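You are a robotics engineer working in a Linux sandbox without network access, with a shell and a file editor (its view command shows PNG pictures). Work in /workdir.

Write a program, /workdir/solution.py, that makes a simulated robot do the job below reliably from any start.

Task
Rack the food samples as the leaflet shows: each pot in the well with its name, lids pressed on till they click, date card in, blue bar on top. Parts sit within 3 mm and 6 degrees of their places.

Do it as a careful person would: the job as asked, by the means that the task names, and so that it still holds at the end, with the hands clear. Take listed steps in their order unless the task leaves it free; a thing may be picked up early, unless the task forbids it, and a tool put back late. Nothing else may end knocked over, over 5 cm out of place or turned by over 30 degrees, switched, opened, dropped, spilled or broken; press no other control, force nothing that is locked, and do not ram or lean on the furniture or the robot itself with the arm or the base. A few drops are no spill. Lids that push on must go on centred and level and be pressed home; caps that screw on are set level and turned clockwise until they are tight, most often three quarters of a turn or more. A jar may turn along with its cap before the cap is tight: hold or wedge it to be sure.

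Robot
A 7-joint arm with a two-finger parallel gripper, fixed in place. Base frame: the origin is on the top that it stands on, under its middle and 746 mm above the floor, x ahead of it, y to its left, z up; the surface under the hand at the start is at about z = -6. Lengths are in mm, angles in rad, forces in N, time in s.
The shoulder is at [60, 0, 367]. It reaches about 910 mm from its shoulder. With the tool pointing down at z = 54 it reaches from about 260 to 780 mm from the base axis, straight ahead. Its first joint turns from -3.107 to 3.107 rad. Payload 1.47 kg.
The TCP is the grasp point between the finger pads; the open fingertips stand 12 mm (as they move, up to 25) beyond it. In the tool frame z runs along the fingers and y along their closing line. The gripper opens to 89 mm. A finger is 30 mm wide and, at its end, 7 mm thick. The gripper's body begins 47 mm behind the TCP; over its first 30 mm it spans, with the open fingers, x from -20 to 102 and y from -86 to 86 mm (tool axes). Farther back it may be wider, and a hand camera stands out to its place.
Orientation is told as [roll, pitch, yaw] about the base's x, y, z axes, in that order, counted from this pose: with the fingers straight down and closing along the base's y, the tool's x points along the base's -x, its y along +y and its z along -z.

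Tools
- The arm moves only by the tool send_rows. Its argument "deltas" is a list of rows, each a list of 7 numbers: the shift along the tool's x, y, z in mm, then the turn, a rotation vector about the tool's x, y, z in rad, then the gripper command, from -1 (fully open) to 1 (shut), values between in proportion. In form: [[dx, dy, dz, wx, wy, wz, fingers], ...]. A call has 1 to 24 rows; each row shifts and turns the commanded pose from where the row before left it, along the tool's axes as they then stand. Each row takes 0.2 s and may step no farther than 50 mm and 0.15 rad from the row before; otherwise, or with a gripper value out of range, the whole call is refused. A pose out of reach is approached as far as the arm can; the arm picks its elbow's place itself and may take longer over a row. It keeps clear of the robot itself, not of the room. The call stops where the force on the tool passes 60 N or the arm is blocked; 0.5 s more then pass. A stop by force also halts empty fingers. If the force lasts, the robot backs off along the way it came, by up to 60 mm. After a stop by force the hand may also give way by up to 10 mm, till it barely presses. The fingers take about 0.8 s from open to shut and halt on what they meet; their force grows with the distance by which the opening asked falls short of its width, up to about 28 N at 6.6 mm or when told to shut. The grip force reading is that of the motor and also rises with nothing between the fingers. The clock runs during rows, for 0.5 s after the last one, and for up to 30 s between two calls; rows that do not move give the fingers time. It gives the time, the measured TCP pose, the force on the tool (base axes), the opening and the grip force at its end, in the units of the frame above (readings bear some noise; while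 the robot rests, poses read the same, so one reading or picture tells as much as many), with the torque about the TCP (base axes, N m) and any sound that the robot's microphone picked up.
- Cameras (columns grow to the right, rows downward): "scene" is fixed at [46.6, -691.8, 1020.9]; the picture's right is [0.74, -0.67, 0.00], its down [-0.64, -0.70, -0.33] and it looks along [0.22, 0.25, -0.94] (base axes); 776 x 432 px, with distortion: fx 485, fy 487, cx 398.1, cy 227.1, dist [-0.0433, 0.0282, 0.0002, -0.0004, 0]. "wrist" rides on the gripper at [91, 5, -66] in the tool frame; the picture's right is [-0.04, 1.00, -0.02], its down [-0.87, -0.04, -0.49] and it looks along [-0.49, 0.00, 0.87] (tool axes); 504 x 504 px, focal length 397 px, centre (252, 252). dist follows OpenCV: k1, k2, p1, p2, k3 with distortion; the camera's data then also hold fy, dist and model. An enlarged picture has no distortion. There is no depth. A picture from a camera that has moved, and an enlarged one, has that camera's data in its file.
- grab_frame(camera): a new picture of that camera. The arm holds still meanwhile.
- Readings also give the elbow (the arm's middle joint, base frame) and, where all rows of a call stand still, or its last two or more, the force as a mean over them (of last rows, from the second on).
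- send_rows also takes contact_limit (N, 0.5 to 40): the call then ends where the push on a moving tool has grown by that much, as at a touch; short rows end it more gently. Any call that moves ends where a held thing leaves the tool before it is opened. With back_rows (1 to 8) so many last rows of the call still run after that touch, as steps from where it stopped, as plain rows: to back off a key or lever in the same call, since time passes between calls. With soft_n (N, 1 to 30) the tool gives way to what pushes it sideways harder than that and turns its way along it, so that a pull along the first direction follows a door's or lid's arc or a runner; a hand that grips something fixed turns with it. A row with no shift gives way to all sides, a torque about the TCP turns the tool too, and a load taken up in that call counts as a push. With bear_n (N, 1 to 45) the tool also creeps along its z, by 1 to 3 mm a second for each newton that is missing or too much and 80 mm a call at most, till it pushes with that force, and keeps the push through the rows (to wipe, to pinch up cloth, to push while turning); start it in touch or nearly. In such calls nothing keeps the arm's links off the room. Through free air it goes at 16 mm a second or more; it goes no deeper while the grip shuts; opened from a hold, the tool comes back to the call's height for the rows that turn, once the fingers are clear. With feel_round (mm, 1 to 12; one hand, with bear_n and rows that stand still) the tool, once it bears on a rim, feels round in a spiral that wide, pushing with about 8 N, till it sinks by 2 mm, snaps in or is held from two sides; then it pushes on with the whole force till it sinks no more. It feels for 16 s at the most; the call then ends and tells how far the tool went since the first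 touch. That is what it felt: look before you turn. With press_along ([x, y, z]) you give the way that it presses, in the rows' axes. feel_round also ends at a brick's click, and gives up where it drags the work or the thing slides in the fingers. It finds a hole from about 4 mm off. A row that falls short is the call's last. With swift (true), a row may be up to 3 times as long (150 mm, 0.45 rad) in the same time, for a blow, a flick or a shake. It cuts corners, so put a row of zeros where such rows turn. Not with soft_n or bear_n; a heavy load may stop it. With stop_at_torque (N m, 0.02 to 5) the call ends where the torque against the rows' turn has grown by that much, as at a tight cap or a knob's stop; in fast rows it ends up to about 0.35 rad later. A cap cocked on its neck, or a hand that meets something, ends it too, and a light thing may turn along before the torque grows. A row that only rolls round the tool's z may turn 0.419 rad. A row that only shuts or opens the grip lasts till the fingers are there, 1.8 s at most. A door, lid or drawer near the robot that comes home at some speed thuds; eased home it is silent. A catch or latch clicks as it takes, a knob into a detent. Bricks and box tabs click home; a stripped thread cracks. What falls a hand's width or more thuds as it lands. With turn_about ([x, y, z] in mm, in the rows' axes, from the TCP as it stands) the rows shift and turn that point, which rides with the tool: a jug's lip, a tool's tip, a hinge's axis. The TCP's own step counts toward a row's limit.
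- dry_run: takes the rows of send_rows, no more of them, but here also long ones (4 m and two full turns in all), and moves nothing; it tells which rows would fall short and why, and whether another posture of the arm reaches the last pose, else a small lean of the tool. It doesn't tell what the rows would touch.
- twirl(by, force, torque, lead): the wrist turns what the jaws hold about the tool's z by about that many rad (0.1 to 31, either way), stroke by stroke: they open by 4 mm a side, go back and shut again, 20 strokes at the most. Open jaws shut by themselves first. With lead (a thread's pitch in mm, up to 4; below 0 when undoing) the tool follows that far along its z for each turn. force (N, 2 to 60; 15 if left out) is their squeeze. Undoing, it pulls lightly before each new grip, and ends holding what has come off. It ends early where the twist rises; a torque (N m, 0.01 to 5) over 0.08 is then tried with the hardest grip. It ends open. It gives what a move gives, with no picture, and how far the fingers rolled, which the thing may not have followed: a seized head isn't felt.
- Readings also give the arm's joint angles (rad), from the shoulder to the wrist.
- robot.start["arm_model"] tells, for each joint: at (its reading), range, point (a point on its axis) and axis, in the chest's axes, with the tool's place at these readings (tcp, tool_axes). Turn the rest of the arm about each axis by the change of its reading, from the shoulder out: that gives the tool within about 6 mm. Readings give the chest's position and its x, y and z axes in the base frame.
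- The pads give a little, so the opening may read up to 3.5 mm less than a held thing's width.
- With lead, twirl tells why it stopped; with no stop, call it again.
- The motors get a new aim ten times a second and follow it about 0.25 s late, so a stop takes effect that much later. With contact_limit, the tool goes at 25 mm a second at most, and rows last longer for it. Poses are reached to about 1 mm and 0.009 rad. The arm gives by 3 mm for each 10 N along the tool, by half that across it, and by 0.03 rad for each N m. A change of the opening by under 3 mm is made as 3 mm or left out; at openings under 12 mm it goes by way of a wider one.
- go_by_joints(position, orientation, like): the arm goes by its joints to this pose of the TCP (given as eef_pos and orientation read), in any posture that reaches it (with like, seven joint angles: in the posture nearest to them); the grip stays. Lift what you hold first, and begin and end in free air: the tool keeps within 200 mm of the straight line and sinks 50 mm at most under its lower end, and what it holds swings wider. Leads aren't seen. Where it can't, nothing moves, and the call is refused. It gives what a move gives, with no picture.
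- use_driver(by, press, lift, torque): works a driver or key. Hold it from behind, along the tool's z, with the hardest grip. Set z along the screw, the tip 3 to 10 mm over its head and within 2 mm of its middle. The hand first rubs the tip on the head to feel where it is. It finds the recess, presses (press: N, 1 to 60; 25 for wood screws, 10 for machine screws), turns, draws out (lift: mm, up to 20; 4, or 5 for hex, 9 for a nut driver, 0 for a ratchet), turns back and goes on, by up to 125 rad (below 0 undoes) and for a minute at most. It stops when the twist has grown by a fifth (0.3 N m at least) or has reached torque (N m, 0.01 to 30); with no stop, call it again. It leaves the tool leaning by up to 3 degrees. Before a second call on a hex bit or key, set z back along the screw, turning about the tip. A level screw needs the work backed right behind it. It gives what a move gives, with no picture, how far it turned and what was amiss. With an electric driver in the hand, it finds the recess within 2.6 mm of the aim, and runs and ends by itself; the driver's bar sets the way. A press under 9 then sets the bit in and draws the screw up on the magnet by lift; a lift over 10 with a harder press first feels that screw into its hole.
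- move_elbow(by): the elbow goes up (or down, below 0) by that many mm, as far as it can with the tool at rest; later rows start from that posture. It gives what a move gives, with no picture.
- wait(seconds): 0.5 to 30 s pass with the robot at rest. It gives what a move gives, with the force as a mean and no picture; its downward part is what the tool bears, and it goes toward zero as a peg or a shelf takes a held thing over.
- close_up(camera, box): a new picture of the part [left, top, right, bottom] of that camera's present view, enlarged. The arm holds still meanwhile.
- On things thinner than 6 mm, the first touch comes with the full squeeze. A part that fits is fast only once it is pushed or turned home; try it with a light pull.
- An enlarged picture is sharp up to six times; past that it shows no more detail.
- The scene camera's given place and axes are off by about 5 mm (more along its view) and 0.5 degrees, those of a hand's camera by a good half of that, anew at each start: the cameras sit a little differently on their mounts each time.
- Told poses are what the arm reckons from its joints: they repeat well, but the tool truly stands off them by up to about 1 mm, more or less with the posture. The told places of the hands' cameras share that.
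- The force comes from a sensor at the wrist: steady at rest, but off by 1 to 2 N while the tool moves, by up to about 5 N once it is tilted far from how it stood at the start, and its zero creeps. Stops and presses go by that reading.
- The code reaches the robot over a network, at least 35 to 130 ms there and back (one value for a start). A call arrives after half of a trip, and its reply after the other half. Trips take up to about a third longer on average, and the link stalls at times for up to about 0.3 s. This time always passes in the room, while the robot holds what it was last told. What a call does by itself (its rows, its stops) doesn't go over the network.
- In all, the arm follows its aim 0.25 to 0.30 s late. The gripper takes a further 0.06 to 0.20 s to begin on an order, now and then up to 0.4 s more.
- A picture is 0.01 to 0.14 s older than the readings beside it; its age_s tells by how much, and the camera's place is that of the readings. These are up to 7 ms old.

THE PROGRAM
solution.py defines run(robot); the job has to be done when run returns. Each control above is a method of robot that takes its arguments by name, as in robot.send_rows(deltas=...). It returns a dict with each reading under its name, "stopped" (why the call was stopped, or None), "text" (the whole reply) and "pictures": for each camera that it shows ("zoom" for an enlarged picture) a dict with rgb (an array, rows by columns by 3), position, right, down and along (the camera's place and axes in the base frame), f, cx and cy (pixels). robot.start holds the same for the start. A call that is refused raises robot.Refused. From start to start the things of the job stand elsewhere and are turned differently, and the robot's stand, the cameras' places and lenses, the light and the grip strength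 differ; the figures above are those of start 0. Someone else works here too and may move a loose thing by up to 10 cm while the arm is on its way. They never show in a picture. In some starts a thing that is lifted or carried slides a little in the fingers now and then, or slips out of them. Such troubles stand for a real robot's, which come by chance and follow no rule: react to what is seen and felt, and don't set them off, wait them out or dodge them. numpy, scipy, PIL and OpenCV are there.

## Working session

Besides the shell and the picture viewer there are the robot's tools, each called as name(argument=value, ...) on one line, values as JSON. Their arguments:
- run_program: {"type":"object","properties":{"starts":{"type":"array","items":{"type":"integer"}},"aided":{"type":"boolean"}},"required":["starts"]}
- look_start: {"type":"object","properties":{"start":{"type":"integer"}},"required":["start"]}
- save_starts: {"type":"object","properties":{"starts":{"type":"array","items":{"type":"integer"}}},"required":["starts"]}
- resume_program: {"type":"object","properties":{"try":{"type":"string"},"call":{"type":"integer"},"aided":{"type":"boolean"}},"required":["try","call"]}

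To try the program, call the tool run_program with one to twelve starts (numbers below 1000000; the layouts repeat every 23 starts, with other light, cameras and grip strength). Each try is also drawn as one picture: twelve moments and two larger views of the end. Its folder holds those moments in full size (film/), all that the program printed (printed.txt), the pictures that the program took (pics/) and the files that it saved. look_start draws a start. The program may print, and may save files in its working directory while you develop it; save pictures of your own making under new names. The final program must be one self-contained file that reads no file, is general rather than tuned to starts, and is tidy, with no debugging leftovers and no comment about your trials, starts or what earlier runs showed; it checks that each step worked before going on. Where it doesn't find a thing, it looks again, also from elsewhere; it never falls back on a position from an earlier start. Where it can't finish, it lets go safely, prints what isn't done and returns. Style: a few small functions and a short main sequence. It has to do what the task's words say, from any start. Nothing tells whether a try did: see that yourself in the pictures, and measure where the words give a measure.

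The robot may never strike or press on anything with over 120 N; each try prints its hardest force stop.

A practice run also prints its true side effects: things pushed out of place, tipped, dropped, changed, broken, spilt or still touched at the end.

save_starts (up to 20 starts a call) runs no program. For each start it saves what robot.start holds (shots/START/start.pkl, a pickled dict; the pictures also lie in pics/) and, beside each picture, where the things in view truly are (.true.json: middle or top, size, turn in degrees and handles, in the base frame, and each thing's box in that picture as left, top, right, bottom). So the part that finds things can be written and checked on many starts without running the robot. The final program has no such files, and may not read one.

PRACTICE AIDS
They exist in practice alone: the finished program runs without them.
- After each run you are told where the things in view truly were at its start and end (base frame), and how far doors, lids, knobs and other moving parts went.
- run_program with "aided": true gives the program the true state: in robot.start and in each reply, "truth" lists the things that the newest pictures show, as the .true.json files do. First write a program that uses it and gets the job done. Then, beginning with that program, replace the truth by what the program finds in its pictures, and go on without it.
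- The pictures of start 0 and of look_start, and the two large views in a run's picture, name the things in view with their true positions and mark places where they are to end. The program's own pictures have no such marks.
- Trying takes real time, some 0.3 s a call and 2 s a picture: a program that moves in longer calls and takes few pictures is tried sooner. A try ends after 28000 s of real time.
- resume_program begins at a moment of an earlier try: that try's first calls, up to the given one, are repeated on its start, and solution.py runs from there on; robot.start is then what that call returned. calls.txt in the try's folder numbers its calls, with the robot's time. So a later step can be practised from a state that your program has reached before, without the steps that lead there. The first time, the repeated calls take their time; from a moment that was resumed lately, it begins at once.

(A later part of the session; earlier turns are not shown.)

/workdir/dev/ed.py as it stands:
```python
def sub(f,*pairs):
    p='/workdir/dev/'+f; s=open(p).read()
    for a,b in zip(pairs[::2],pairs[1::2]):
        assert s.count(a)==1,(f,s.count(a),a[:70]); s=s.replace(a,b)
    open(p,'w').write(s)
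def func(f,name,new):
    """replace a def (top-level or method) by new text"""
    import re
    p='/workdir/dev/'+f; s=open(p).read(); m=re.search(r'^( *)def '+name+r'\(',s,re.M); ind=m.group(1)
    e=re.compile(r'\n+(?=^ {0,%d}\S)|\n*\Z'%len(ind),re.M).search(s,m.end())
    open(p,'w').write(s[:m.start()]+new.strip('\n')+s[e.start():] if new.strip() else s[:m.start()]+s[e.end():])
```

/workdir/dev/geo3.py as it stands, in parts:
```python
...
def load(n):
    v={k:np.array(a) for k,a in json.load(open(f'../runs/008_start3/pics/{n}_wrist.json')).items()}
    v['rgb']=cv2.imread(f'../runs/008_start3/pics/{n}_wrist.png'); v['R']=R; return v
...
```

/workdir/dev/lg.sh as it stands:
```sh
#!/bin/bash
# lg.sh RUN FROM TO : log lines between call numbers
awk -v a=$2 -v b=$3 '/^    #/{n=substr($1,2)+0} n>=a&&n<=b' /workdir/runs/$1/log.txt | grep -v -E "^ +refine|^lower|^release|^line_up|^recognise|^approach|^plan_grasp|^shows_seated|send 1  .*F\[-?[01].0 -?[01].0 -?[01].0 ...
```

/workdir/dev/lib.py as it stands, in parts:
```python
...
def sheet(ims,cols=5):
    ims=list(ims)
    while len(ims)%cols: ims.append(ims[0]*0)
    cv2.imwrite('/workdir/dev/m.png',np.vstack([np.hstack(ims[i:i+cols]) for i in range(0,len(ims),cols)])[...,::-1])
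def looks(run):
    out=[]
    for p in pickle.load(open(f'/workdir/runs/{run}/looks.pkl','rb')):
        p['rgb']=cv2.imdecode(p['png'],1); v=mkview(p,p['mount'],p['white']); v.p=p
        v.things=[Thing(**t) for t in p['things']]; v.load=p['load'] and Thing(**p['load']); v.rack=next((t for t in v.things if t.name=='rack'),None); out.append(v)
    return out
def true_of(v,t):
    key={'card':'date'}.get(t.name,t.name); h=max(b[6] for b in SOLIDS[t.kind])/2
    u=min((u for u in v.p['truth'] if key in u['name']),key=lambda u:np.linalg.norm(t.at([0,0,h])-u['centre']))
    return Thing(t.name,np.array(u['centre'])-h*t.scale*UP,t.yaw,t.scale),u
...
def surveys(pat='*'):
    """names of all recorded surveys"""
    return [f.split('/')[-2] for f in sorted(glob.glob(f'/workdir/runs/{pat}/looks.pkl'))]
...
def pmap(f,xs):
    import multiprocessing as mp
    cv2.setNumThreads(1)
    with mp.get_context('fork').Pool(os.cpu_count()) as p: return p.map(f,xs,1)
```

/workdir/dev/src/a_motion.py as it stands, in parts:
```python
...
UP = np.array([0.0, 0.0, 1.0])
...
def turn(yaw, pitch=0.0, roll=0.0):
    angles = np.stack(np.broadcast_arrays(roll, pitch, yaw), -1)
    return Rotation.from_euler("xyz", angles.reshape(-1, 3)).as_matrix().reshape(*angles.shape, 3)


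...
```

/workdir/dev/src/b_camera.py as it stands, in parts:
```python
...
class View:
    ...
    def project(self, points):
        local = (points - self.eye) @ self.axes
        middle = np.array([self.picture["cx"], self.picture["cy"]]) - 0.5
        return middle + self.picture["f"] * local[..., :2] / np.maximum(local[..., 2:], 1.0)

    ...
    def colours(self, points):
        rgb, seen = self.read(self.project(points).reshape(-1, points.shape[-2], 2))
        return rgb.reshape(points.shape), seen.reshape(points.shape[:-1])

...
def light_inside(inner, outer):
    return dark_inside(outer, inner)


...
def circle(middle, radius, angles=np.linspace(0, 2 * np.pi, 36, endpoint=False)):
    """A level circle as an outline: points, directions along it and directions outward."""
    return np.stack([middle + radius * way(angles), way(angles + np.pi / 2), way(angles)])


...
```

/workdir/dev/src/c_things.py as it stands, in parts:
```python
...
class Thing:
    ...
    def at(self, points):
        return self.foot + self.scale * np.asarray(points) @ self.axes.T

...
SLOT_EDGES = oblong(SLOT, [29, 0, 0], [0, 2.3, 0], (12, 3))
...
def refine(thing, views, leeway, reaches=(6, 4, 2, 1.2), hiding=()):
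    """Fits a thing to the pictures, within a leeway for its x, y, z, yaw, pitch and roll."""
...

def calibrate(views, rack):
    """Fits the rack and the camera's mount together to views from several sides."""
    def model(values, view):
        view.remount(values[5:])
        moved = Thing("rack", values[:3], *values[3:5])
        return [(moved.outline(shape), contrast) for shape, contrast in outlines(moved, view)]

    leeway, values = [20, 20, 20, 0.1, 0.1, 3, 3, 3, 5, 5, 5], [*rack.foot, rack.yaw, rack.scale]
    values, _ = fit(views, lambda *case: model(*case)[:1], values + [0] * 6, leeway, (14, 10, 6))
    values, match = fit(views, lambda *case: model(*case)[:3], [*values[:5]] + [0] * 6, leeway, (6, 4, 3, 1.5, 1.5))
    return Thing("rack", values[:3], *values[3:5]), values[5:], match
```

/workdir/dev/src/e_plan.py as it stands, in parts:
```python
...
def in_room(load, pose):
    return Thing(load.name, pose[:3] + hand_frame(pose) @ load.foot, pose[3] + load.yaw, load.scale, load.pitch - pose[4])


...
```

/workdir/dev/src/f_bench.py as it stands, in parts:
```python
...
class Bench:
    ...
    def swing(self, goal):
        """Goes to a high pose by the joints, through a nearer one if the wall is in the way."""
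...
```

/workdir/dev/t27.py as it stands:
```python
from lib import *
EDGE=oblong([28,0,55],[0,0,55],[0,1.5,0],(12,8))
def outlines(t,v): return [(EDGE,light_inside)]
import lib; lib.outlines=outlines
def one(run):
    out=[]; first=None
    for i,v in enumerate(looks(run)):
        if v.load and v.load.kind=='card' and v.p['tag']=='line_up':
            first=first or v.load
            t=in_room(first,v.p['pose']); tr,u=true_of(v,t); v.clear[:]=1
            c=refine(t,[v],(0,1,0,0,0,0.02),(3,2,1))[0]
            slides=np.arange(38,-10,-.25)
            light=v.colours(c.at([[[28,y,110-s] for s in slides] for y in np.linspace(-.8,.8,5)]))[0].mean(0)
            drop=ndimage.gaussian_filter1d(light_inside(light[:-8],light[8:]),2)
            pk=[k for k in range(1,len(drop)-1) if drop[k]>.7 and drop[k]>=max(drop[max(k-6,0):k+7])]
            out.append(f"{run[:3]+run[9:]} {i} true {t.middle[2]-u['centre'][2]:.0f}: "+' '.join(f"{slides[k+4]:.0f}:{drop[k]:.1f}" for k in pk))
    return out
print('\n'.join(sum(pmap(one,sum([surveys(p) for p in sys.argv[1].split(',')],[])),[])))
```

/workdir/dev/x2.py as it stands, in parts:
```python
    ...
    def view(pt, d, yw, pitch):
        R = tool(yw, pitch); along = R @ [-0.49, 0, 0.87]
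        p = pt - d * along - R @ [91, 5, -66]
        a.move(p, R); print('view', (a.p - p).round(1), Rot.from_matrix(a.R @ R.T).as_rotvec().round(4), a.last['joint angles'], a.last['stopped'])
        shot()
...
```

```bash
cd /workdir/dev && python3 t27.py '02[3569]_*,034*' | cut -c1-70
```

```text
0230 55 true -1: -1:10.9 -6:3.1
02312 57 true -2: 0:11.7
0232 60 true 0: 1:8.3 -4:2.0 -7:3.6
0233 56 true -1: -1:12.2 -7:1.1
0235 54 true -1: -1:10.4 -6:2.5
02510 59 true -0: -0:9.9 -4:2.8 -6:2.6
02511 57 true 0: -1:10.8 -6:3.8
02512 50 true -1: -1:12.8 -4:1.3
02513 58 true 0: -1:11.1 -8:3.0
02514 55 true 0: -2:10.6
02517 62 true 0: -1:9.5 -6:3.2
0256 53 true 2: -2:9.4
0258 115 true 0: 21:0.7 16:3.5 -0:6.2
0258 116 true 0: 14:5.2 4:0.7 -1:5.0 -7:1.5
0258 117 true -0: 15:4.6 -1:5.1 -8:1.5
02619 60 true 1: -2:10.3
02620 59 true -1: -1:8.9 -8:3.7
02627 56 true -0: -0:8.8 -5:2.7
02633 63 true -0: -0:9.7 -6:2.4
02635 54 true 0: -0:10.7
02641 59 true 0: -1:4.6
02667 74 true -1: 0:10.5
02672 56 true -0: -0:9.2 -6:1.8
02941 58 true -0: -1:4.9 -7:1.7
02972 52 true -0: 0:10.2
02980 51 true -0: -0:8.8
02981 56 true 0: -1:9.3 -6:2.5
02983 51 true -0: -1:9.9
02984 68 true -1: -1:2.8
02985 63 true -0: -2:9.6 -6:1.9
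02986 53 true -0: -1:10.4
02987 52 true -0: -0:5.0
02988 54 true -0: -1:9.5 -6:1.0
02989 66 true 0: -0:8.6
03490 63 true -0: -1:9.6 -8:2.0
03491 67 true 1: 0:1.5 -4:3.3
03492 61 true -1: -0:10.3
03493 56 true -0: 0:8.2
03494 67 true 11: 10:7.5 -1:6.0
03494 68 true 11: 9:7.2 4:1.8 -2:5.8
03494 69 true 12: 10:7.3 4:1.9 -1:5.8 -7:1.2
03496 53 true 0: -0:11.0 -4:0.9
03497 53 true -1: 0:10.7 -5:1.3
03498 54 true -2: -0:9.9 -5:2.7
03499 50 true 25: 20:11.1 13:6.3 8:3.2
03499 51 true 10: 20:8.3 12:5.9 7:4.1
03499 52 true 16: 20:5.9 16:4.7 12:6.5 7:2.7
03499 53 true 5: 3:10.9 -6:4.7
03499 54 true 5: 3:11.3 -0:1.8 -6:4.2
03499 55 true 5: 16:6.2 12:1.2 3:5.0 -0:1.1 -6:3.7
03499 56 true 6: 4:10.4 -4:4.7 -8:3.7
03499 57 true 7: 5:10.9 -4:4.6
03499 58 true 7: 5:11.1 -4:4.6
```

```bash
cd /workdir/dev && cat > e3.py <<'E'
from ed import *
sub('src/c_things.py','''def calibrate(views, rack):''','''def held_lid(lid, view):
    """Fits a lid between the fingers, against which its flanks show well."""
    view.clear[:] = 1
    return refine(lid, [view], (2, 0.7, 4, 0, 0, 0), (4, 2, 1))[0]


def held_card(card, view):
    """Fits the card between the fingers. It is seen edge on: the two corners of that edge tell how it has slid."""
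    card = refine(card, [view], (0, 1, 0, 0, 0, 0.02), (3, 2, 1))[0]
    slides = np.mgrid[-6:6:0.2, 0:1, -34:3:0.2].reshape(3, -1).T
    score = -(slides[:, 0] / 1.5) ** 2
    for height, outward in ((0, -1.5), (110, 0.4)):
        corner = slides + np.array([[[27.6, y, height]] for y in (-0.6, 0, 0.6)])
        score += light_inside(*(view.colours(card.at(corner + side * outward * UP))[0].mean(0) for side in (-1, 1)))
    return refine(replace(card, foot=card.at(slides[np.argmax(score)])), [view], (0, 1, 0, 0, 0, 0.02), (2, 1))[0]


def calibrate(views, rack):''')
E
python3 e3.py; cat > t26.py <<'E'
from lib import *
def one(run):
    out=[]; first=None
    for i,v in enumerate(looks(run)):
        if v.load and v.load.kind=='card' and v.p['tag']=='line_up':
            first=first or v.load
            t=in_room(first,v.p['pose']); tr,u=true_of(v,t)
            f=held_card(t,v)
            R=turn(v.p['pose'][3]); rk=[x for x in v.p['truth'] if 'rack' in x['name']][0]
            bias=v.rack.at([0,-1.5,44.4])-rk['centre']
            out.append((run,i,(t.middle-u['centre']-bias)@R,(f.middle-u['centre']-bias)@R,np.degrees([f.pitch,f.roll]),u['tilt']))
    return out
R=sum(pmap(one,sum([surveys(p) for p in sys.argv[1].split(',')],[])),[])
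E0=np.array([r[2] for r in R]);E=np.array([r[3] for r in R])
ok=np.abs(E0[:,2])<2.5
print(len(R),'before',E0[ok].mean(0),E0[ok].std(0),'after',E[ok].mean(0),E[ok].std(0))
for r,o in zip(R,ok):
    if np.abs(r[3]).max()>1.8 or not o or r[0]=='025_start8': print(r[0],r[1],r[2].round(1),r[3].round(1),r[4].round(1),r[5])
E
python3 t26.py '02[3569]_*,034*' | head -30; ./lg.sh 034_start99 334 346 | sed -E 's/ q\[[^]]*\]//' | cut -c1-125 | grep -v is_home | head -20
```

```text
53 before [ 0.03 -0.08  0.03] [0.63 0.61 0.5 ] after [ 0.44 -0.17  0.52] [0.66 0.65 0.94]
023_start2 60 [0.7 0.2 0.5] [-2.4  0.2 -3.6] [ 0.  -0.6] 1
025_start13 58 [-0.4  1.1  0.5] [0.9 0.7 2. ] [-0.1  0.3] 0
025_start8 115 [ 0.7 -0.2  0.5] [ 1.  -1.2  1. ] [ 0.  -0.1] 0
025_start8 116 [0.9 0.7 0.4] [0.4 0.1 0.6] [-0.1 -0.1] 0
025_start8 117 [ 0.4  0.2 -0. ] [ 0.6 -0.5  0.4] [-0.1  0.1] 0
034_start94 67 [ 0.6 -1.5 12.3] [ 1.3 -0.7  2.6] [0.  0.7] 1
034_start94 68 [ 0.8 -0.9 11.9] [ 0.4 -0.   1.7] [0.1 0.8] 1
034_start94 69 [ 0.3 -1.4 12.5] [-0.3 -1.1  1.3] [0.  0.8] 1
034_start99 50 [ 2.9  0.4 26.3] [ 6.2 -0.6 11.8] [ 0.1 -0.2] 2
034_start99 51 [  2.1 -14.1  11. ] [ -0.7 -14.4  13.4] [-0.1  0.9] 55
034_start99 52 [  2.2 -11.6  17.1] [  2.4 -11.9  15.3] [-0.2  0.8] 44
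034_start99 53 [2.7 0.2 5.8] [0.5 0.3 0.2] [-0.2  0.2] 1
034_start99 54 [2.8 0.4 6. ] [1.7 0.  1.5] [-0.3  0.3] 0
034_start99 55 [2.9 0.1 6.2] [ 1.  -0.2  1.2] [-0.2  0.1] 0
034_start99 56 [3.4 0.2 7.1] [ 1.  -0.4 -0.3] [-0.1 -0.3] 0
034_start99 57 [3.2 0.  8.4] [ 0.6 -0.1  0. ] [-0.2 -0.3] 1
034_start99 58 [ 3.2 -0.   7.7] [ 1.  -0.2 -0.1] [-0.1  0. ] 1
#335 send 1  t519 [442.6 71.1 140.7] [0 0 2.56] F[0 0 0] w2.9/25  
#336 send 1  t520 [442.9 71.1 140.6] [0 0 2.56] F[0 0 0] w2.9/26  
moved date card [442, 73, 82] [441, 73, 90] tilt 1
look 58 #337
-> load card [0.2 -0.3 -95.4] err[2.9 -0.9 6.5] tilt -0.1/0 true 1 dyaw -0.3
#338 send 1  t521 [441.8 70.2 140.4] [0 0 2.56] F[0 0 0] w2.9/26  
#339 send 19 cl4 t526 [443.1 71.1 98] [0 0 2.56] F[1 1 3] w2.9/26  TOUCH 19
-> above -4
-> home True -4
#340 send 1  t527 [442.6 70.6 97.7] [0 0 2.56] F[1 0 3] w15.1/1  
#341 send 5  t528 [441 69.7 166.4] [0 0 2.56] F[0 0 0] w14.8/0  
moved date card [441, 73, 90] [446, 102, 77] tilt 29
look 59 #344
-> seated card [0.1 2] 0.24 
search rack
#345 send 8  t532 [561.8 92.4 345] [0 0 -2.96] F[0 0 0] w14.8/0  
#346 send 19  t537 [434 59.3 359.7] [0 0.28 -3.04] F[0 0 0] w14.8/0  
```

```bash
cd /workdir/dev && cat > e3.py <<'E'
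from ed import *
func('src/c_things.py','held_card','''def held_card(card, view):
    """Fits the card between the fingers. It is seen edge on: the two corners of that edge tell its slide and swing."""
    card = refine(card, [view], (0, 1, 0, 0, 0, 0.02), (3, 2, 1))[0]
    slides = np.mgrid[-9:9:0.2, 0:1, -34:3:0.2].reshape(3, -1).T
    score = -(slides[:, 0] / (2 - 0.12 * slides[:, 2])) ** 2
    for height, outward, share in ((0, -1.5, 1.0), (110, 0.4, 0.3)):
        corner = slides * [share, 0, 1] + np.array([[[27.8, y, height]] for y in (-0.6, 0, 0.6)])
        score += light_inside(*(view.colours(card.at(corner + side * outward * UP))[0].mean(0) for side in (-1, 1)))
    slide = slides[np.argmax(score)]
    card = replace(card, foot=card.at(slide), pitch=card.pitch - 0.7 * slide[0] / 110)
    return refine(card, [view], (0, 1, 0, 0, 0, 0.02), (2, 1))[0]
''')
E
python3 e3.py; python3 t26.py '02[3569]_*,034*' | head -14; cat > t21.py <<'E'
from lib import *
ims=[]
for run,i in (('023_start2',60),('025_start8',115),('025_start8',116),('034_start99',50),('034_start99',55),('034_start99',56),('034_start94',69)):
    V=looks(run); v=V[i]; l=[w.load for w in V if w.load and w.load.kind=='card'][0]; t=held_card(in_room(l,v.p['pose']),v)
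    c=v.project(t.at([28,0,0])); k=8; M=np.c_[np.eye(2)*k,np.array([100,150])-k*c]
    im=cv2.warpAffine(np.clip(v.rgb*1.2,0,255).astype(np.uint8),M,(200,400),flags=cv2.INTER_CUBIC)
    for P,col in ((t.at([[28,y,z] for y in(-1.5,1.5) for z in (0,10,20,30)]),(255,0,0)),(v.rack.at(SLOT_EDGES[0]),(255,255,0))):
        for p in v.project(P)*k+M[:,2]: cv2.circle(im,tuple(p.round().astype(int).tolist()),2,col,-1)
    ims.append(im)
sheet(ims,7)
E
python3 t21.py
```

```text
53 before [ 0.03 -0.08  0.03] [0.63 0.61 0.5 ] after [ 0.04 -0.18 -0.11] [0.82 0.65 3.12]
025_start8 115 [ 0.7 -0.2  0.5] [ 0.7 -1.1  0.9] [ 0.  -0.1] 0
025_start8 116 [0.9 0.7 0.4] [0.6 0.1 1.1] [ 0.1 -0. ] 0
025_start8 117 [ 0.4  0.2 -0. ] [ 0.4 -0.5  0.4] [-0.1  0.1] 0
034_start91 67 [-0.   0.2  1.5] [ -3.9  -0.6 -19.4] [ 2.  -0.4] 1
034_start94 67 [ 0.6 -1.5 12.3] [ 0.8 -0.8  2.1] [-0.1  0.7] 1
034_start94 68 [ 0.8 -0.9 11.9] [-3.7 -0.6 11.5] [2.5 0.8] 1
034_start94 69 [ 0.3 -1.4 12.5] [-0.1 -1.   1.9] [0.2 0.8] 1
034_start99 50 [ 2.9  0.4 26.3] [ 4.4 -0.4  8.4] [-0.8 -0.3] 2
034_start99 51 [  2.1 -14.1  11. ] [  0.1 -14.4  13.6] [1.1 0.9] 55
034_start99 52 [  2.2 -11.6  17.1] [ -2.6 -11.4  -5. ] [2.7 0.7] 44
034_start99 53 [2.7 0.2 5.8] [1.5 0.2 2.3] [0.5 0.3] 1
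034_start99 54 [2.8 0.4 6. ] [ 2.1 -0.   2.7] [0.2 0.4] 0
034_start99 55 [2.9 0.1 6.2] [ 1.9 -0.3  2.9] [0.4 0.1] 0
```

View /workdir/dev/m.png

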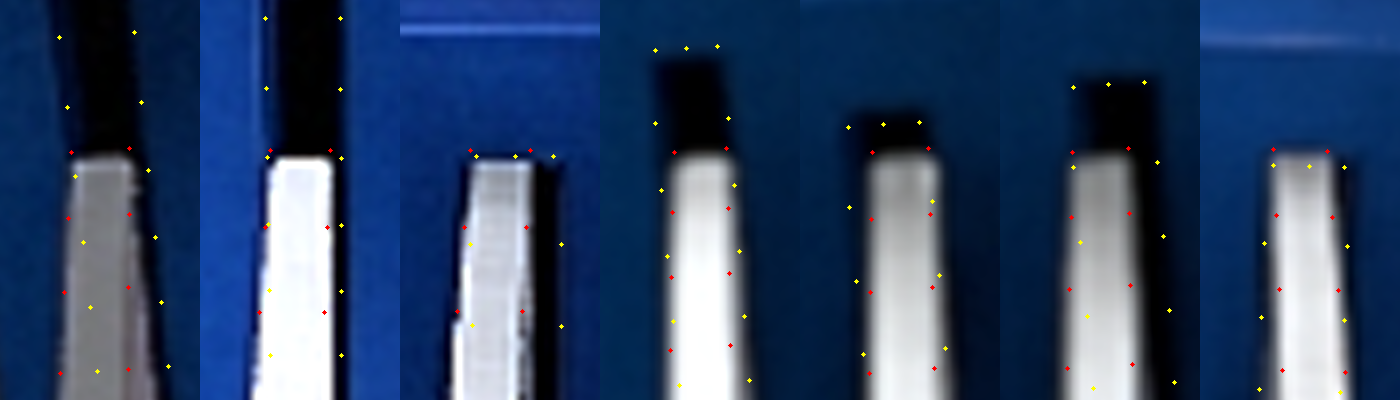

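```bash
cd /workdir/dev && wc -l src/*.py && cat src/a_motion.py src/g_task.py
```

```text
  194 src/a_motion.py
  155 src/b_camera.py
  221 src/c_things.py
  211 src/d_find.py
  210 src/e_plan.py
  166 src/f_bench.py
  288 src/g_task.py
 1445 total
"""Racks the food samples: pots into their wells, lids clicked on, date card in, keeper bar on top.

Lengths are in mm. A pose of the hand is (x, y, z, heading, pitch): the hand camera stands out toward
the heading, the fingers lean that way by the pitch, and their closing line is always level.
"""
from dataclasses import dataclass, field, replace
from itertools import combinations, product

import cv2
import numpy as np
from scipy import ndimage
from scipy.optimize import least_squares, linear_sum_assignment
from scipy.sparse.csgraph import dijkstra
from scipy.spatial import cKDTree
from scipy.spatial.transform import Rotation

# ---------------------------------------------------------------- the robot

SHOULDER = np.array([60.0, 0.0, 367.0])
WRIST_BACK, WRIST_ASIDE = 247.0, 76.0
WRIST_NEAR, WRIST_FAR = 165.0, 644.0
FULL_OPEN = 88.9
MAX_SPIN = 2.7
QUARTER = np.pi / 2
UP = np.array([0.0, 0.0, 1.0])


class Trouble(Exception):
    """A step did not work."""


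def wrap(angle):
    return (angle + np.pi) % (2 * np.pi) - np.pi


def nearest_turn(yaw, near):
    """The yaw or its opposite, whichever is nearer to another."""
    return near + wrap(2 * (yaw - near)) / 2


def way(angle):
    return np.stack([np.cos(angle), np.sin(angle), 0 * angle], -1)


def turn(yaw, pitch=0.0, roll=0.0):
    angles = np.stack(np.broadcast_arrays(roll, pitch, yaw), -1)
    return Rotation.from_euler("xyz", angles.reshape(-1, 3)).as_matrix().reshape(*angles.shape, 3)


def axes(pose):
    """The tool's axes (columns) at one pose or at many."""
    return turn(pose[..., 3], -pose[..., 4], np.pi)


def bearing(point):
    """Distance and direction from the arm's first joint."""
    x, y = point[..., 0] - SHOULDER[0], point[..., 1]
    return np.hypot(x, y), np.arctan2(y, x)


def spin(pose):
    """How far the last joint stands from the middle of its range."""
    return wrap(pose[..., 3] - bearing(pose)[1])


def wrist(pose):
    return pose[..., :3] - WRIST_BACK * axes(pose)[..., 2]


def stretch(pose):
    """The distance from the shoulder to the end of the forearm."""
    along, arm = axes(pose)[..., 2], wrist(pose) - SHOULDER
    ahead = np.sum(arm * along, -1)
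    aside = np.linalg.norm(arm - ahead[..., None] * along, axis=-1)
    return np.hypot(ahead, aside - WRIST_ASIDE)


def shifted(pose, step):
    return pose + step @ np.eye(3, 5)


def backed(pose, distance):
    return shifted(pose, -distance * axes(pose)[..., 2])


def sweep(start, end, count=20):
    """Poses from start to end round the base, the last joint keeping off its stop."""
    ends = [np.r_[bearing(p), p[2], spin(p), p[4]] for p in (start, end)]
    reach, angle, z, twist, pitch = np.linspace(*ends, count).T
    return np.c_[SHOULDER[0] + reach * np.cos(angle), reach * np.sin(angle), z, angle + twist, pitch]


class Arm:
    """Turns poses into rows and keeps the last readings."""

    def __init__(self, robot):
        self.robot = robot
        self.width = FULL_OPEN
        self.sounds = ""
        self.note(robot.start, resync=True)

    def note(self, reply, resync=False):
        self.reply = reply
        self.sounds += str(reply.get("heard", ""))
        self.at = np.array(reply["eef_pos"], float)
        self.axes = turn(*reply["orientation"][::-1]) @ np.diag([-1.0, 1.0, -1.0])
        if resync:
            self.aim, self.aim_axes = self.at, self.axes
        elif reply["stopped"]:
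            self.aim = self.at
            self.trust_axes(0.0 if "measured" in reply["stopped"] else 0.015)
        return reply["stopped"]

    @property
    def pose(self):
        yaw, pitch, _ = Rotation.from_matrix(self.axes).as_euler("ZYX")
        return np.r_[self.at, yaw, -pitch]

    @property
    def holds(self):
        return self.reply["opening"] > self.width + (1.5 if self.width else 0.2)

    def row(self, step=(0, 0, 0), twist=(0, 0, 0)):
        return [float(v) for v in (*step, *twist, 1 - 2 * self.width / FULL_OPEN)]

    def rows_to(self, poses, pace):
        """The rows through these poses, and the aim after each."""
        rows, aims, at, now = [], [], self.aim, self.aim_axes
        for pose in np.atleast_2d(poses):
            step, twist = pose[:3] - at, Rotation.from_matrix(now.T @ axes(pose)).as_rotvec()
            count = 1 + int(max(np.linalg.norm(step) / pace, np.linalg.norm(twist) / 0.145))
            for _ in range(count):
                rows.append(self.row(now.T @ step / count, twist / count))
                at, now = at + step / count, now @ Rotation.from_rotvec(twist / count).as_matrix()
                aims.append((at, now))
        return rows, aims

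    def send(self, poses, pace=40.0, **options):
        """Moves through the poses; gives the reason of a stop, if there was one."""
        rows, aims = self.rows_to(poses, pace)
        for first in range(0, len(rows), 24):
            self.aim, self.aim_axes = aims[first:first + 24][-1]
            if self.note(self.robot.send_rows(deltas=rows[first:first + 24], **options)):
                break
        return self.reply["stopped"]

    def move(self, poses, pace=40.0):
        """A move through free air, which has to arrive."""
        goal = np.atleast_2d(poses)[-1]
        if not self.send(poses, pace) and np.linalg.norm(self.at - goal[:3]) > 3:
            self.rest()
            self.send(goal, pace)
        if self.reply["stopped"] or np.linalg.norm(self.at - goal[:3]) > 6:
            raise Trouble(f"the hand did not arrive ({self.note(self.reply, resync=True) or 'out of reach'})")

    def touch(self, pose, force=3.0, pace=4.0):
        """Goes gently toward the pose and tells whether it met something."""
        return bool(self.send(pose, pace, contact_limit=force))

    def stay(self, count=1, **options):
        return self.note(self.robot.send_rows(deltas=[self.row()] * count, **options))

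    def rest(self):
        """Lets the arm settle in free air, where it shows how true the reckoned aim is."""
        self.stay()
        self.aim = self.aim + (self.at - self.aim) * np.where(np.abs(self.at - self.aim) > 1.2, 1.0, 0.3)
        self.trust_axes(0.012)

    def trust_axes(self, limit):
        if np.abs(self.axes - self.aim_axes).max() > limit:
            self.aim_axes = self.axes

    def feel_round(self):
        """Bears down lightly and feels round for a seat."""
        self.stay(3, bear_n=6, feel_round=4, press_along=(-UP @ self.axes).tolist())
        self.note(self.reply, resync=True)

    def grip(self, width):
        """Sets the fingers and gives the opening that they came to."""
        self.width = min(width, FULL_OPEN)
        self.stay()
        return self.reply["opening"]

    def unwind(self, pose):
        """Goes to a pose in free air in the plain posture, elbow up."""
        like = [float(bearing(pose)[1]), 0.0, 0.0, 1.8, 0.0, 1.0, float(-spin(pose))]
        angles = Rotation.from_matrix(axes(pose) @ np.diag([-1.0, 1.0, -1.0])).as_euler("xyz")
        try:
            reply = self.robot.go_by_joints(position=pose[:3].tolist(), orientation=angles.tolist(), like=like)
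        except self.robot.Refused:
            return self.move(sweep(self.pose, pose)[1:])
        self.aim, self.aim_axes = pose[:3], axes(pose)
        self.note(reply)



# ---------------------------------------------------------------- taking and placing

# Where a thing ends on the rack: the height of its foot, and the height at which it first meets its seat.
SEATS = {"pot": (11.0, BLOCK_TOP), "lid": (57.0, 67.0), "card": (11.0, SLOT[2]), "bar": (69.0, 89.0)}
# How far under a thing's width the fingers are told to shut: the pots are thin and crack in a hard grip.
SQUEEZE = {"pot": 4.5, "lid": 6.0, "card": 9.0, "bar": 8.0}
# The share of its outline that a seated thing has to show.
LEAST_MATCH = {"pot": 0.45, "lid": 0.55, "card": 0.68, "bar": 0.58}
# How far a lid or the card may have moved between the fingers: x, y, z, yaw, pitch and roll.
PLAY = {"lid": (2, 0.7, 4, 0, 0, 0), "card": (2, 1, 0, 0, 0, 0.02)}
# Offsets at which a seat is tried, along the thing's x and y.
PROBES = [(0, 0), (0, 0), (1.2, 0), (-1.2, 0), (0, 1), (0, -1), (2.4, 0), (-2.4, 0)]
# The hand's pitch before and after it turns a thing by a quarter.
RIGHTING = (1.1 - QUARTER, 1.1)
PRESS = 46.0
TRIES = 7


def approach(bench, thing, seat, caution):
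    """Comes over a thing and measures it there, till it lies as expected. Gives the plan for taking it."""
    bench.arm.grip(jaws_for(thing, 11))
    for _ in range(4):
        load, grasp, onward = plan_grasp(thing, seat, bench.besides(thing), caution)
        bench.ease_elbow(grasp)
        bench.go(backed(grasp, HOVER))
        before, view = replace(thing), bench.look()
        if not recognise(bench, thing, [view], close=True):
            search(bench, thing)
        elif np.linalg.norm(thing.foot - before.foot) < 8 and thing.pitch == before.pitch:
            thing.fallen = thing.pitch != 0 or thing.kind == "lid" and is_hollow(view, thing)
            poses = grasps_of(thing, load, int(np.cos(grasp[3] - thing.yaw) < 0))
            return load, poses[np.argmax(np.cos(poses[:, 3] - grasp[3]))], onward
    raise Trouble(f"the {thing.name} could not be measured")


def take(bench, thing, load, grasp):
    """Closes the fingers on a thing and lifts it off its place."""
    arm, width = bench.arm, jaws_for(thing, 0)
    arm.move(backed(grasp, HOVER - 10))
    if arm.touch(grasp, 8.0, 5.0) and np.linalg.norm(arm.at - grasp[:3]) > 2.5:
        raise Trouble(f"the fingers met something at the {thing.name}")
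    if arm.grip(max(width - SQUEEZE[thing.kind], 0)) > width + 3 or not arm.holds:
        raise Trouble(f"the {thing.name} is not between the fingers")
    bench.held, bench.load, bench.grasp = thing, load, grasp
    bench.things.remove(thing)
    lifted = shifted(grasp, (24 if thing.kind == "card" else 5) * UP)
    outward = max(-np.tan(grasp[4]), 0) * way(grasp[3])  # fingers that lean back may be under the robot's stand
    arm.move([lifted, shifted(lifted, (HANGS[thing.kind] + 5) * (UP + outward))], 8.0)


def lower(bench, pose, slack, force=4.0):
    """Lowers the hand or its load to a pose, or up to the slack below it, till it rests."""
    bench.arm.touch(shifted(pose, -slack * UP), force, 2.5)
    if bench.held and not bench.arm.holds:
        raise Trouble(f"the {bench.held.name} has slipped out")


def release(bench):
    """Opens the fingers, lifts them off and notes where the load was left."""
    pose = bench.arm.pose
    bench.held.settle(in_room(bench.load, pose))
    bench.things.append(bench.held)
    bench.arm.grip(jaws_for(bench.held, 6))
    bench.held = bench.load = None
    bench.arm.send(backed(pose, HOVER), 15.0)
    bench.arm.rest()


def set_down(bench, pose):
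    """Puts the load down on the table, or the card into its stand."""
    bench.go(shifted(pose, (80 if bench.held.kind == "card" else 32) * UP))
    lower(bench, pose, 6)
    release(bench)


def stand_aside(bench):
    """Stands the load on a free place; a fallen one is righted there by quarter turns, each with a new grip."""
    thing, lean = bench.held, bench.load.pitch - bench.grasp[4]
    pitches = RIGHTING if lean > -1 else RIGHTING[::-1]
    quarters = thing.fallen * (1 if thing.pitch else 2)
    loads = [grip_on(thing, pitch) for pitch in pitches[2 - quarters:]]
    holds = [(bench.load, lean)] + [(load, load.pitch - pitch) for load in loads for pitch in pitches]
    place, heading = free_spot(np.r_[thing.foot[:2], bench.rack.foot[2]], holds, bench.things)
    poses = [resting(load, place, heading, lean) for load, lean in holds]
    set_down(bench, poses[0])
    for load, grasp, pose in zip(loads, poses[1::2], poses[2::2]):
        bench.arm.grip(jaws_for(thing, 11))
        bench.go(backed(grasp, HOVER))
        take(bench, thing, load, grasp)
        set_down(bench, pose)
    thing.foot[2] = place[2]


def line_up(bench, place, heading):
    """Measures the rack from close above it, and a lid or the card in the hand. Gives the pose that seats the load."""
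    view, pose, kind = bench.look(), bench.arm.pose, bench.held.kind
    if follow_rack(bench, [view]) < 0.4:
        raise Trouble("the rack is not where it was")
    if kind in PLAY:
        view.clear |= kind == "lid"  # a lid's flanks show well against the fingers
        bench.load = in_hand(refine(in_room(bench.load, pose), [view], PLAY[kind], (3 + (kind == "lid"), 2, 1))[0], pose)
    seat = seat_of(bench.held, bench.rack, place)
    return poses_for(bench.load, seat.foot, nearest_turn(seat.yaw, heading))


def is_home(bench, place, pose):
    """Whether the load is down in its seat. If the hand stands high, the camera tells: the load may have slid."""
    above, kind = bench.arm.at[2] - pose[2], bench.held.kind
    if above < 3.5 or kind == "lid":
        return -4.5 < above < 3.5
    seat, view = seat_of(bench.held, bench.rack, place), bench.look()
    deep, high = (refine(seat.nudged([0, 0, z - SEATS[kind][0], 0, 0, 0]), [view], (1, 1, 0, 0, 0, 0), (3, 1.5), bench.things)[1]
                  for z in SEATS[kind])
    return deep > max(high, LEAST_MATCH[kind])


def push_in(bench, place, pose):
    """Lowers the load gently, then firmly, then feeling round, and tells whether it came home."""
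    lower(bench, pose, 8)
    home = is_home(bench, place, pose)
    if home or bench.held.kind == "card":
        return home
    lower(bench, pose, 3, 10.0)
    if is_home(bench, place, pose):
        return True
    bench.arm.feel_round()
    return is_home(bench, place, pose)


def insert(bench, place, pose):
    """Brings the load over its seat and lowers it till it rests at the right depth."""
    arm, kind = bench.arm, bench.held.kind
    rise = bench.rack.scale * np.diff(SEATS[kind])[0]
    bench.go(shifted(pose, (rise + HANGS[kind] + 7) * UP))
    for x, y in PROBES if kind == "card" else PROBES[:2]:
        pose = shifted(line_up(bench, place, pose[3]), turn(pose[3]) @ [x, y, 0])
        arm.move(shifted(pose, (arm.at[2] - pose[2]) * UP), 10.0)
        if push_in(bench, place, pose):
            return
        arm.send(shifted(arm.pose, (max(pose[2] + rise - arm.at[2], 0) + 8) * UP), 10.0)
    raise Trouble(f"the {bench.held.name} did not go in")


def recover(bench):
    """Frees the hand after a mishap: what it still holds goes back to where it was."""
    arm, thing = bench.arm, bench.held
    if thing and arm.holds:
        arm.send(backed(arm.pose, 40), 15.0)
        arm.rest()
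        set_down(bench, bench.grasp)
    elif thing:
        release(bench)
    else:
        arm.grip(arm.reply["opening"] + 12)
        arm.send(backed(arm.pose, 40), 15.0)
        arm.rest()


def seat_of(thing, rack, place):
    yaw = nearest_turn(rack.yaw + QUARTER, thing.yaw) if thing.kind == "bar" else rack.yaw
    return Thing(thing.name, rack.at([*place[:2], SEATS[thing.kind][0]]), yaw, rack.scale)


def as_seated(bench, thing, place, views):
    """Fits a thing at its place in the rack. Gives it as found, as it should sit, and the match of its outline."""
    follow_rack(bench, views)
    seat = seat_of(thing, bench.rack, place)
    found, match = best_fit(seat, views, (2, 2, 0, 0), (3.5, 2, 1.2), bench.besides(thing))
    return found, seat, match


def shows_seated(bench, thing, place, views):
    """Whether the views show the thing sitting at its place in the rack."""
    found, seat, match = as_seated(bench, thing, place, views)
    L("  -> seated", thing.name, _f(seat.local(found.foot)[:2]), round(match, 2), round(min(unlikeness(view, found) for view in views)) if thing.kind == "pot" else '')  # DEV
    return (match > LEAST_MATCH[thing.kind] and np.linalg.norm(found.foot - seat.foot) < 4.5
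            and (thing.kind != "pot" or min(unlikeness(view, found) for view in views) < 20))


def bring(bench, thing, place):
    """Puts a thing at its place (x, y on the rack), and tries again after a mishap."""
    for attempt in range(TRIES):
        try:
            load, grasp, onward = approach(bench, thing, seat_of(thing, bench.rack, place), 1 + attempt)
            take(bench, thing, load, grasp)
            if thing.fallen or onward is None:
                stand_aside(bench)
                continue
            insert(bench, place, onward)
            release(bench)
            if shows_seated(bench, thing, place, [bench.look()]):
                thing.foot[2] = seat_of(thing, bench.rack, place).foot[2]
                return
        except Trouble:
            recover(bench)
        if shows_seated(bench, thing, place, search(bench, bench.rack)):
            thing.settle(seat_of(thing, bench.rack, place))
            return
        thing.foot[2] = bench.rack.foot[2]
        search(bench, thing)
    raise Trouble(f"the {thing.name} is not in its place")


def press(bench, lid):
    """Presses a lid with the shut fingers, harder and harder, till it clicks or bears the full force."""
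    arm, top = bench.arm, lid.at([0, 0, 13.5])
    tips = [Thing("lid", -fingertip(0.0) * UP - [15 * np.sign(pitch), 0, 0], pitch=pitch) for pitch in PITCHES[4:13]]
    poses = np.vstack([poses_for(tip, top, HEADINGS) for tip in tips])
    pose = poses[np.argmin(effort(poses, bench.besides(lid), 0.0) + 15 * np.abs(poses[:, 4]) + 5 * (poses[:, 4] != 0)
                           + 0.2 * np.abs(spin(poses) - spin(arm.pose)))]
    arm.grip(0.0)
    bench.go(shifted(pose, 14 * UP))
    arm.touch(shifted(pose, 5 * UP))
    pose = arm.pose
    for depth in np.arange(9.0, 47.0, 2.5):  # slowly: a lid that is struck clicks before it is down
        if arm.send(shifted(pose, -depth * UP), 0.45 if depth < 10 else 0.9) or arm.reply["ft_force"][2] > PRESS or arm.reply.get("heard"):
            break
        pose[:2] += 0.12 * np.array(arm.reply["ft_force"][:2])  # give way sideways, so as not to drag the rack
    arm.stay()
    arm.send(shifted(pose, HOVER * UP), 12.0)


def rack_up(bench, thing, place):
    bring(bench, thing, place)
    bench.rack.contents.append(thing)


def close_pot(bench, pot, lid):
    """Sets a lid on a pot and clicks it home; a lid that does not click is set on anew."""
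    bench.arm.sounds = ""
    for _ in range(3):
        bring(bench, lid, bench.rack.local(pot.foot))
        press(bench, lid)
        if "snap" in bench.arm.sounds:
            bench.rack.contents.append(lid)
            return follow_rack(bench, [bench.look()])
    raise Trouble(f"the lid of the {pot.name} did not click")


def steady(bench, card):
    """The card may lean far in its slot: then the fingers stand it up, and fence it in till it is at rest."""
    arm = bench.arm
    for _ in range(5):
        grasp = plan_grasp(card, card, bench.besides(card))[1]
        bench.ease_elbow(grasp)
        bench.go(backed(grasp, HOVER))
        found, seat, _ = as_seated(bench, card, SLOT, [bench.look()])
        L("  -> steady", _f(seat.local(found.middle)[:2]), [u["tilt"] for u in _S["truth"] if "date" in u["name"]])  # DEV
        if np.linalg.norm(found.middle - seat.middle) < 2.1:
            return
        arm.grip(jaws_for(card, 13))
        if not arm.touch(grasp, 8.0, 5.0):
            arm.grip(arm.grip(0.0) + 3.5)
            arm.stay(4)
        arm.send(backed(grasp, HOVER), 8.0)


def let_go(bench):
    """Sets the load down on whatever is under it, and lifts the hand clear."""
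    if bench.held:
        depth = in_room(bench.load, bench.arm.pose).foot[2] - bench.rack.foot[2]
        bench.arm.touch(shifted(bench.arm.pose, -depth * UP))
        release(bench)
    bench.arm.touch(backed(bench.arm.pose, HOVER), 10.0)


def run(robot):
    bench, left = Bench(robot), ["pots", "lids", "date card", "bar"]
    try:
        foods = find_rack(bench)
        survey(bench)
        for food, well in zip(foods, WELLS):
            rack_up(bench, *bench.named(food), well)
        left.remove("pots")
        for food, lid in zip(foods, bench.named("lid")):
            close_pot(bench, *bench.named(food), lid)
        left.remove("lids")
        search(bench, bench.rack)
        rack_up(bench, *bench.named("card"), SLOT)
        steady(bench, *bench.named("card"))
        left.remove("date card")
        rack_up(bench, *bench.named("bar"), WELLS[2])
        search(bench, bench.rack)
    except (Trouble, robot.Refused) as trouble:
        print(f"Stopped: {trouble}. Not done: {', '.join(left)}.")
        let_go(bench)
```

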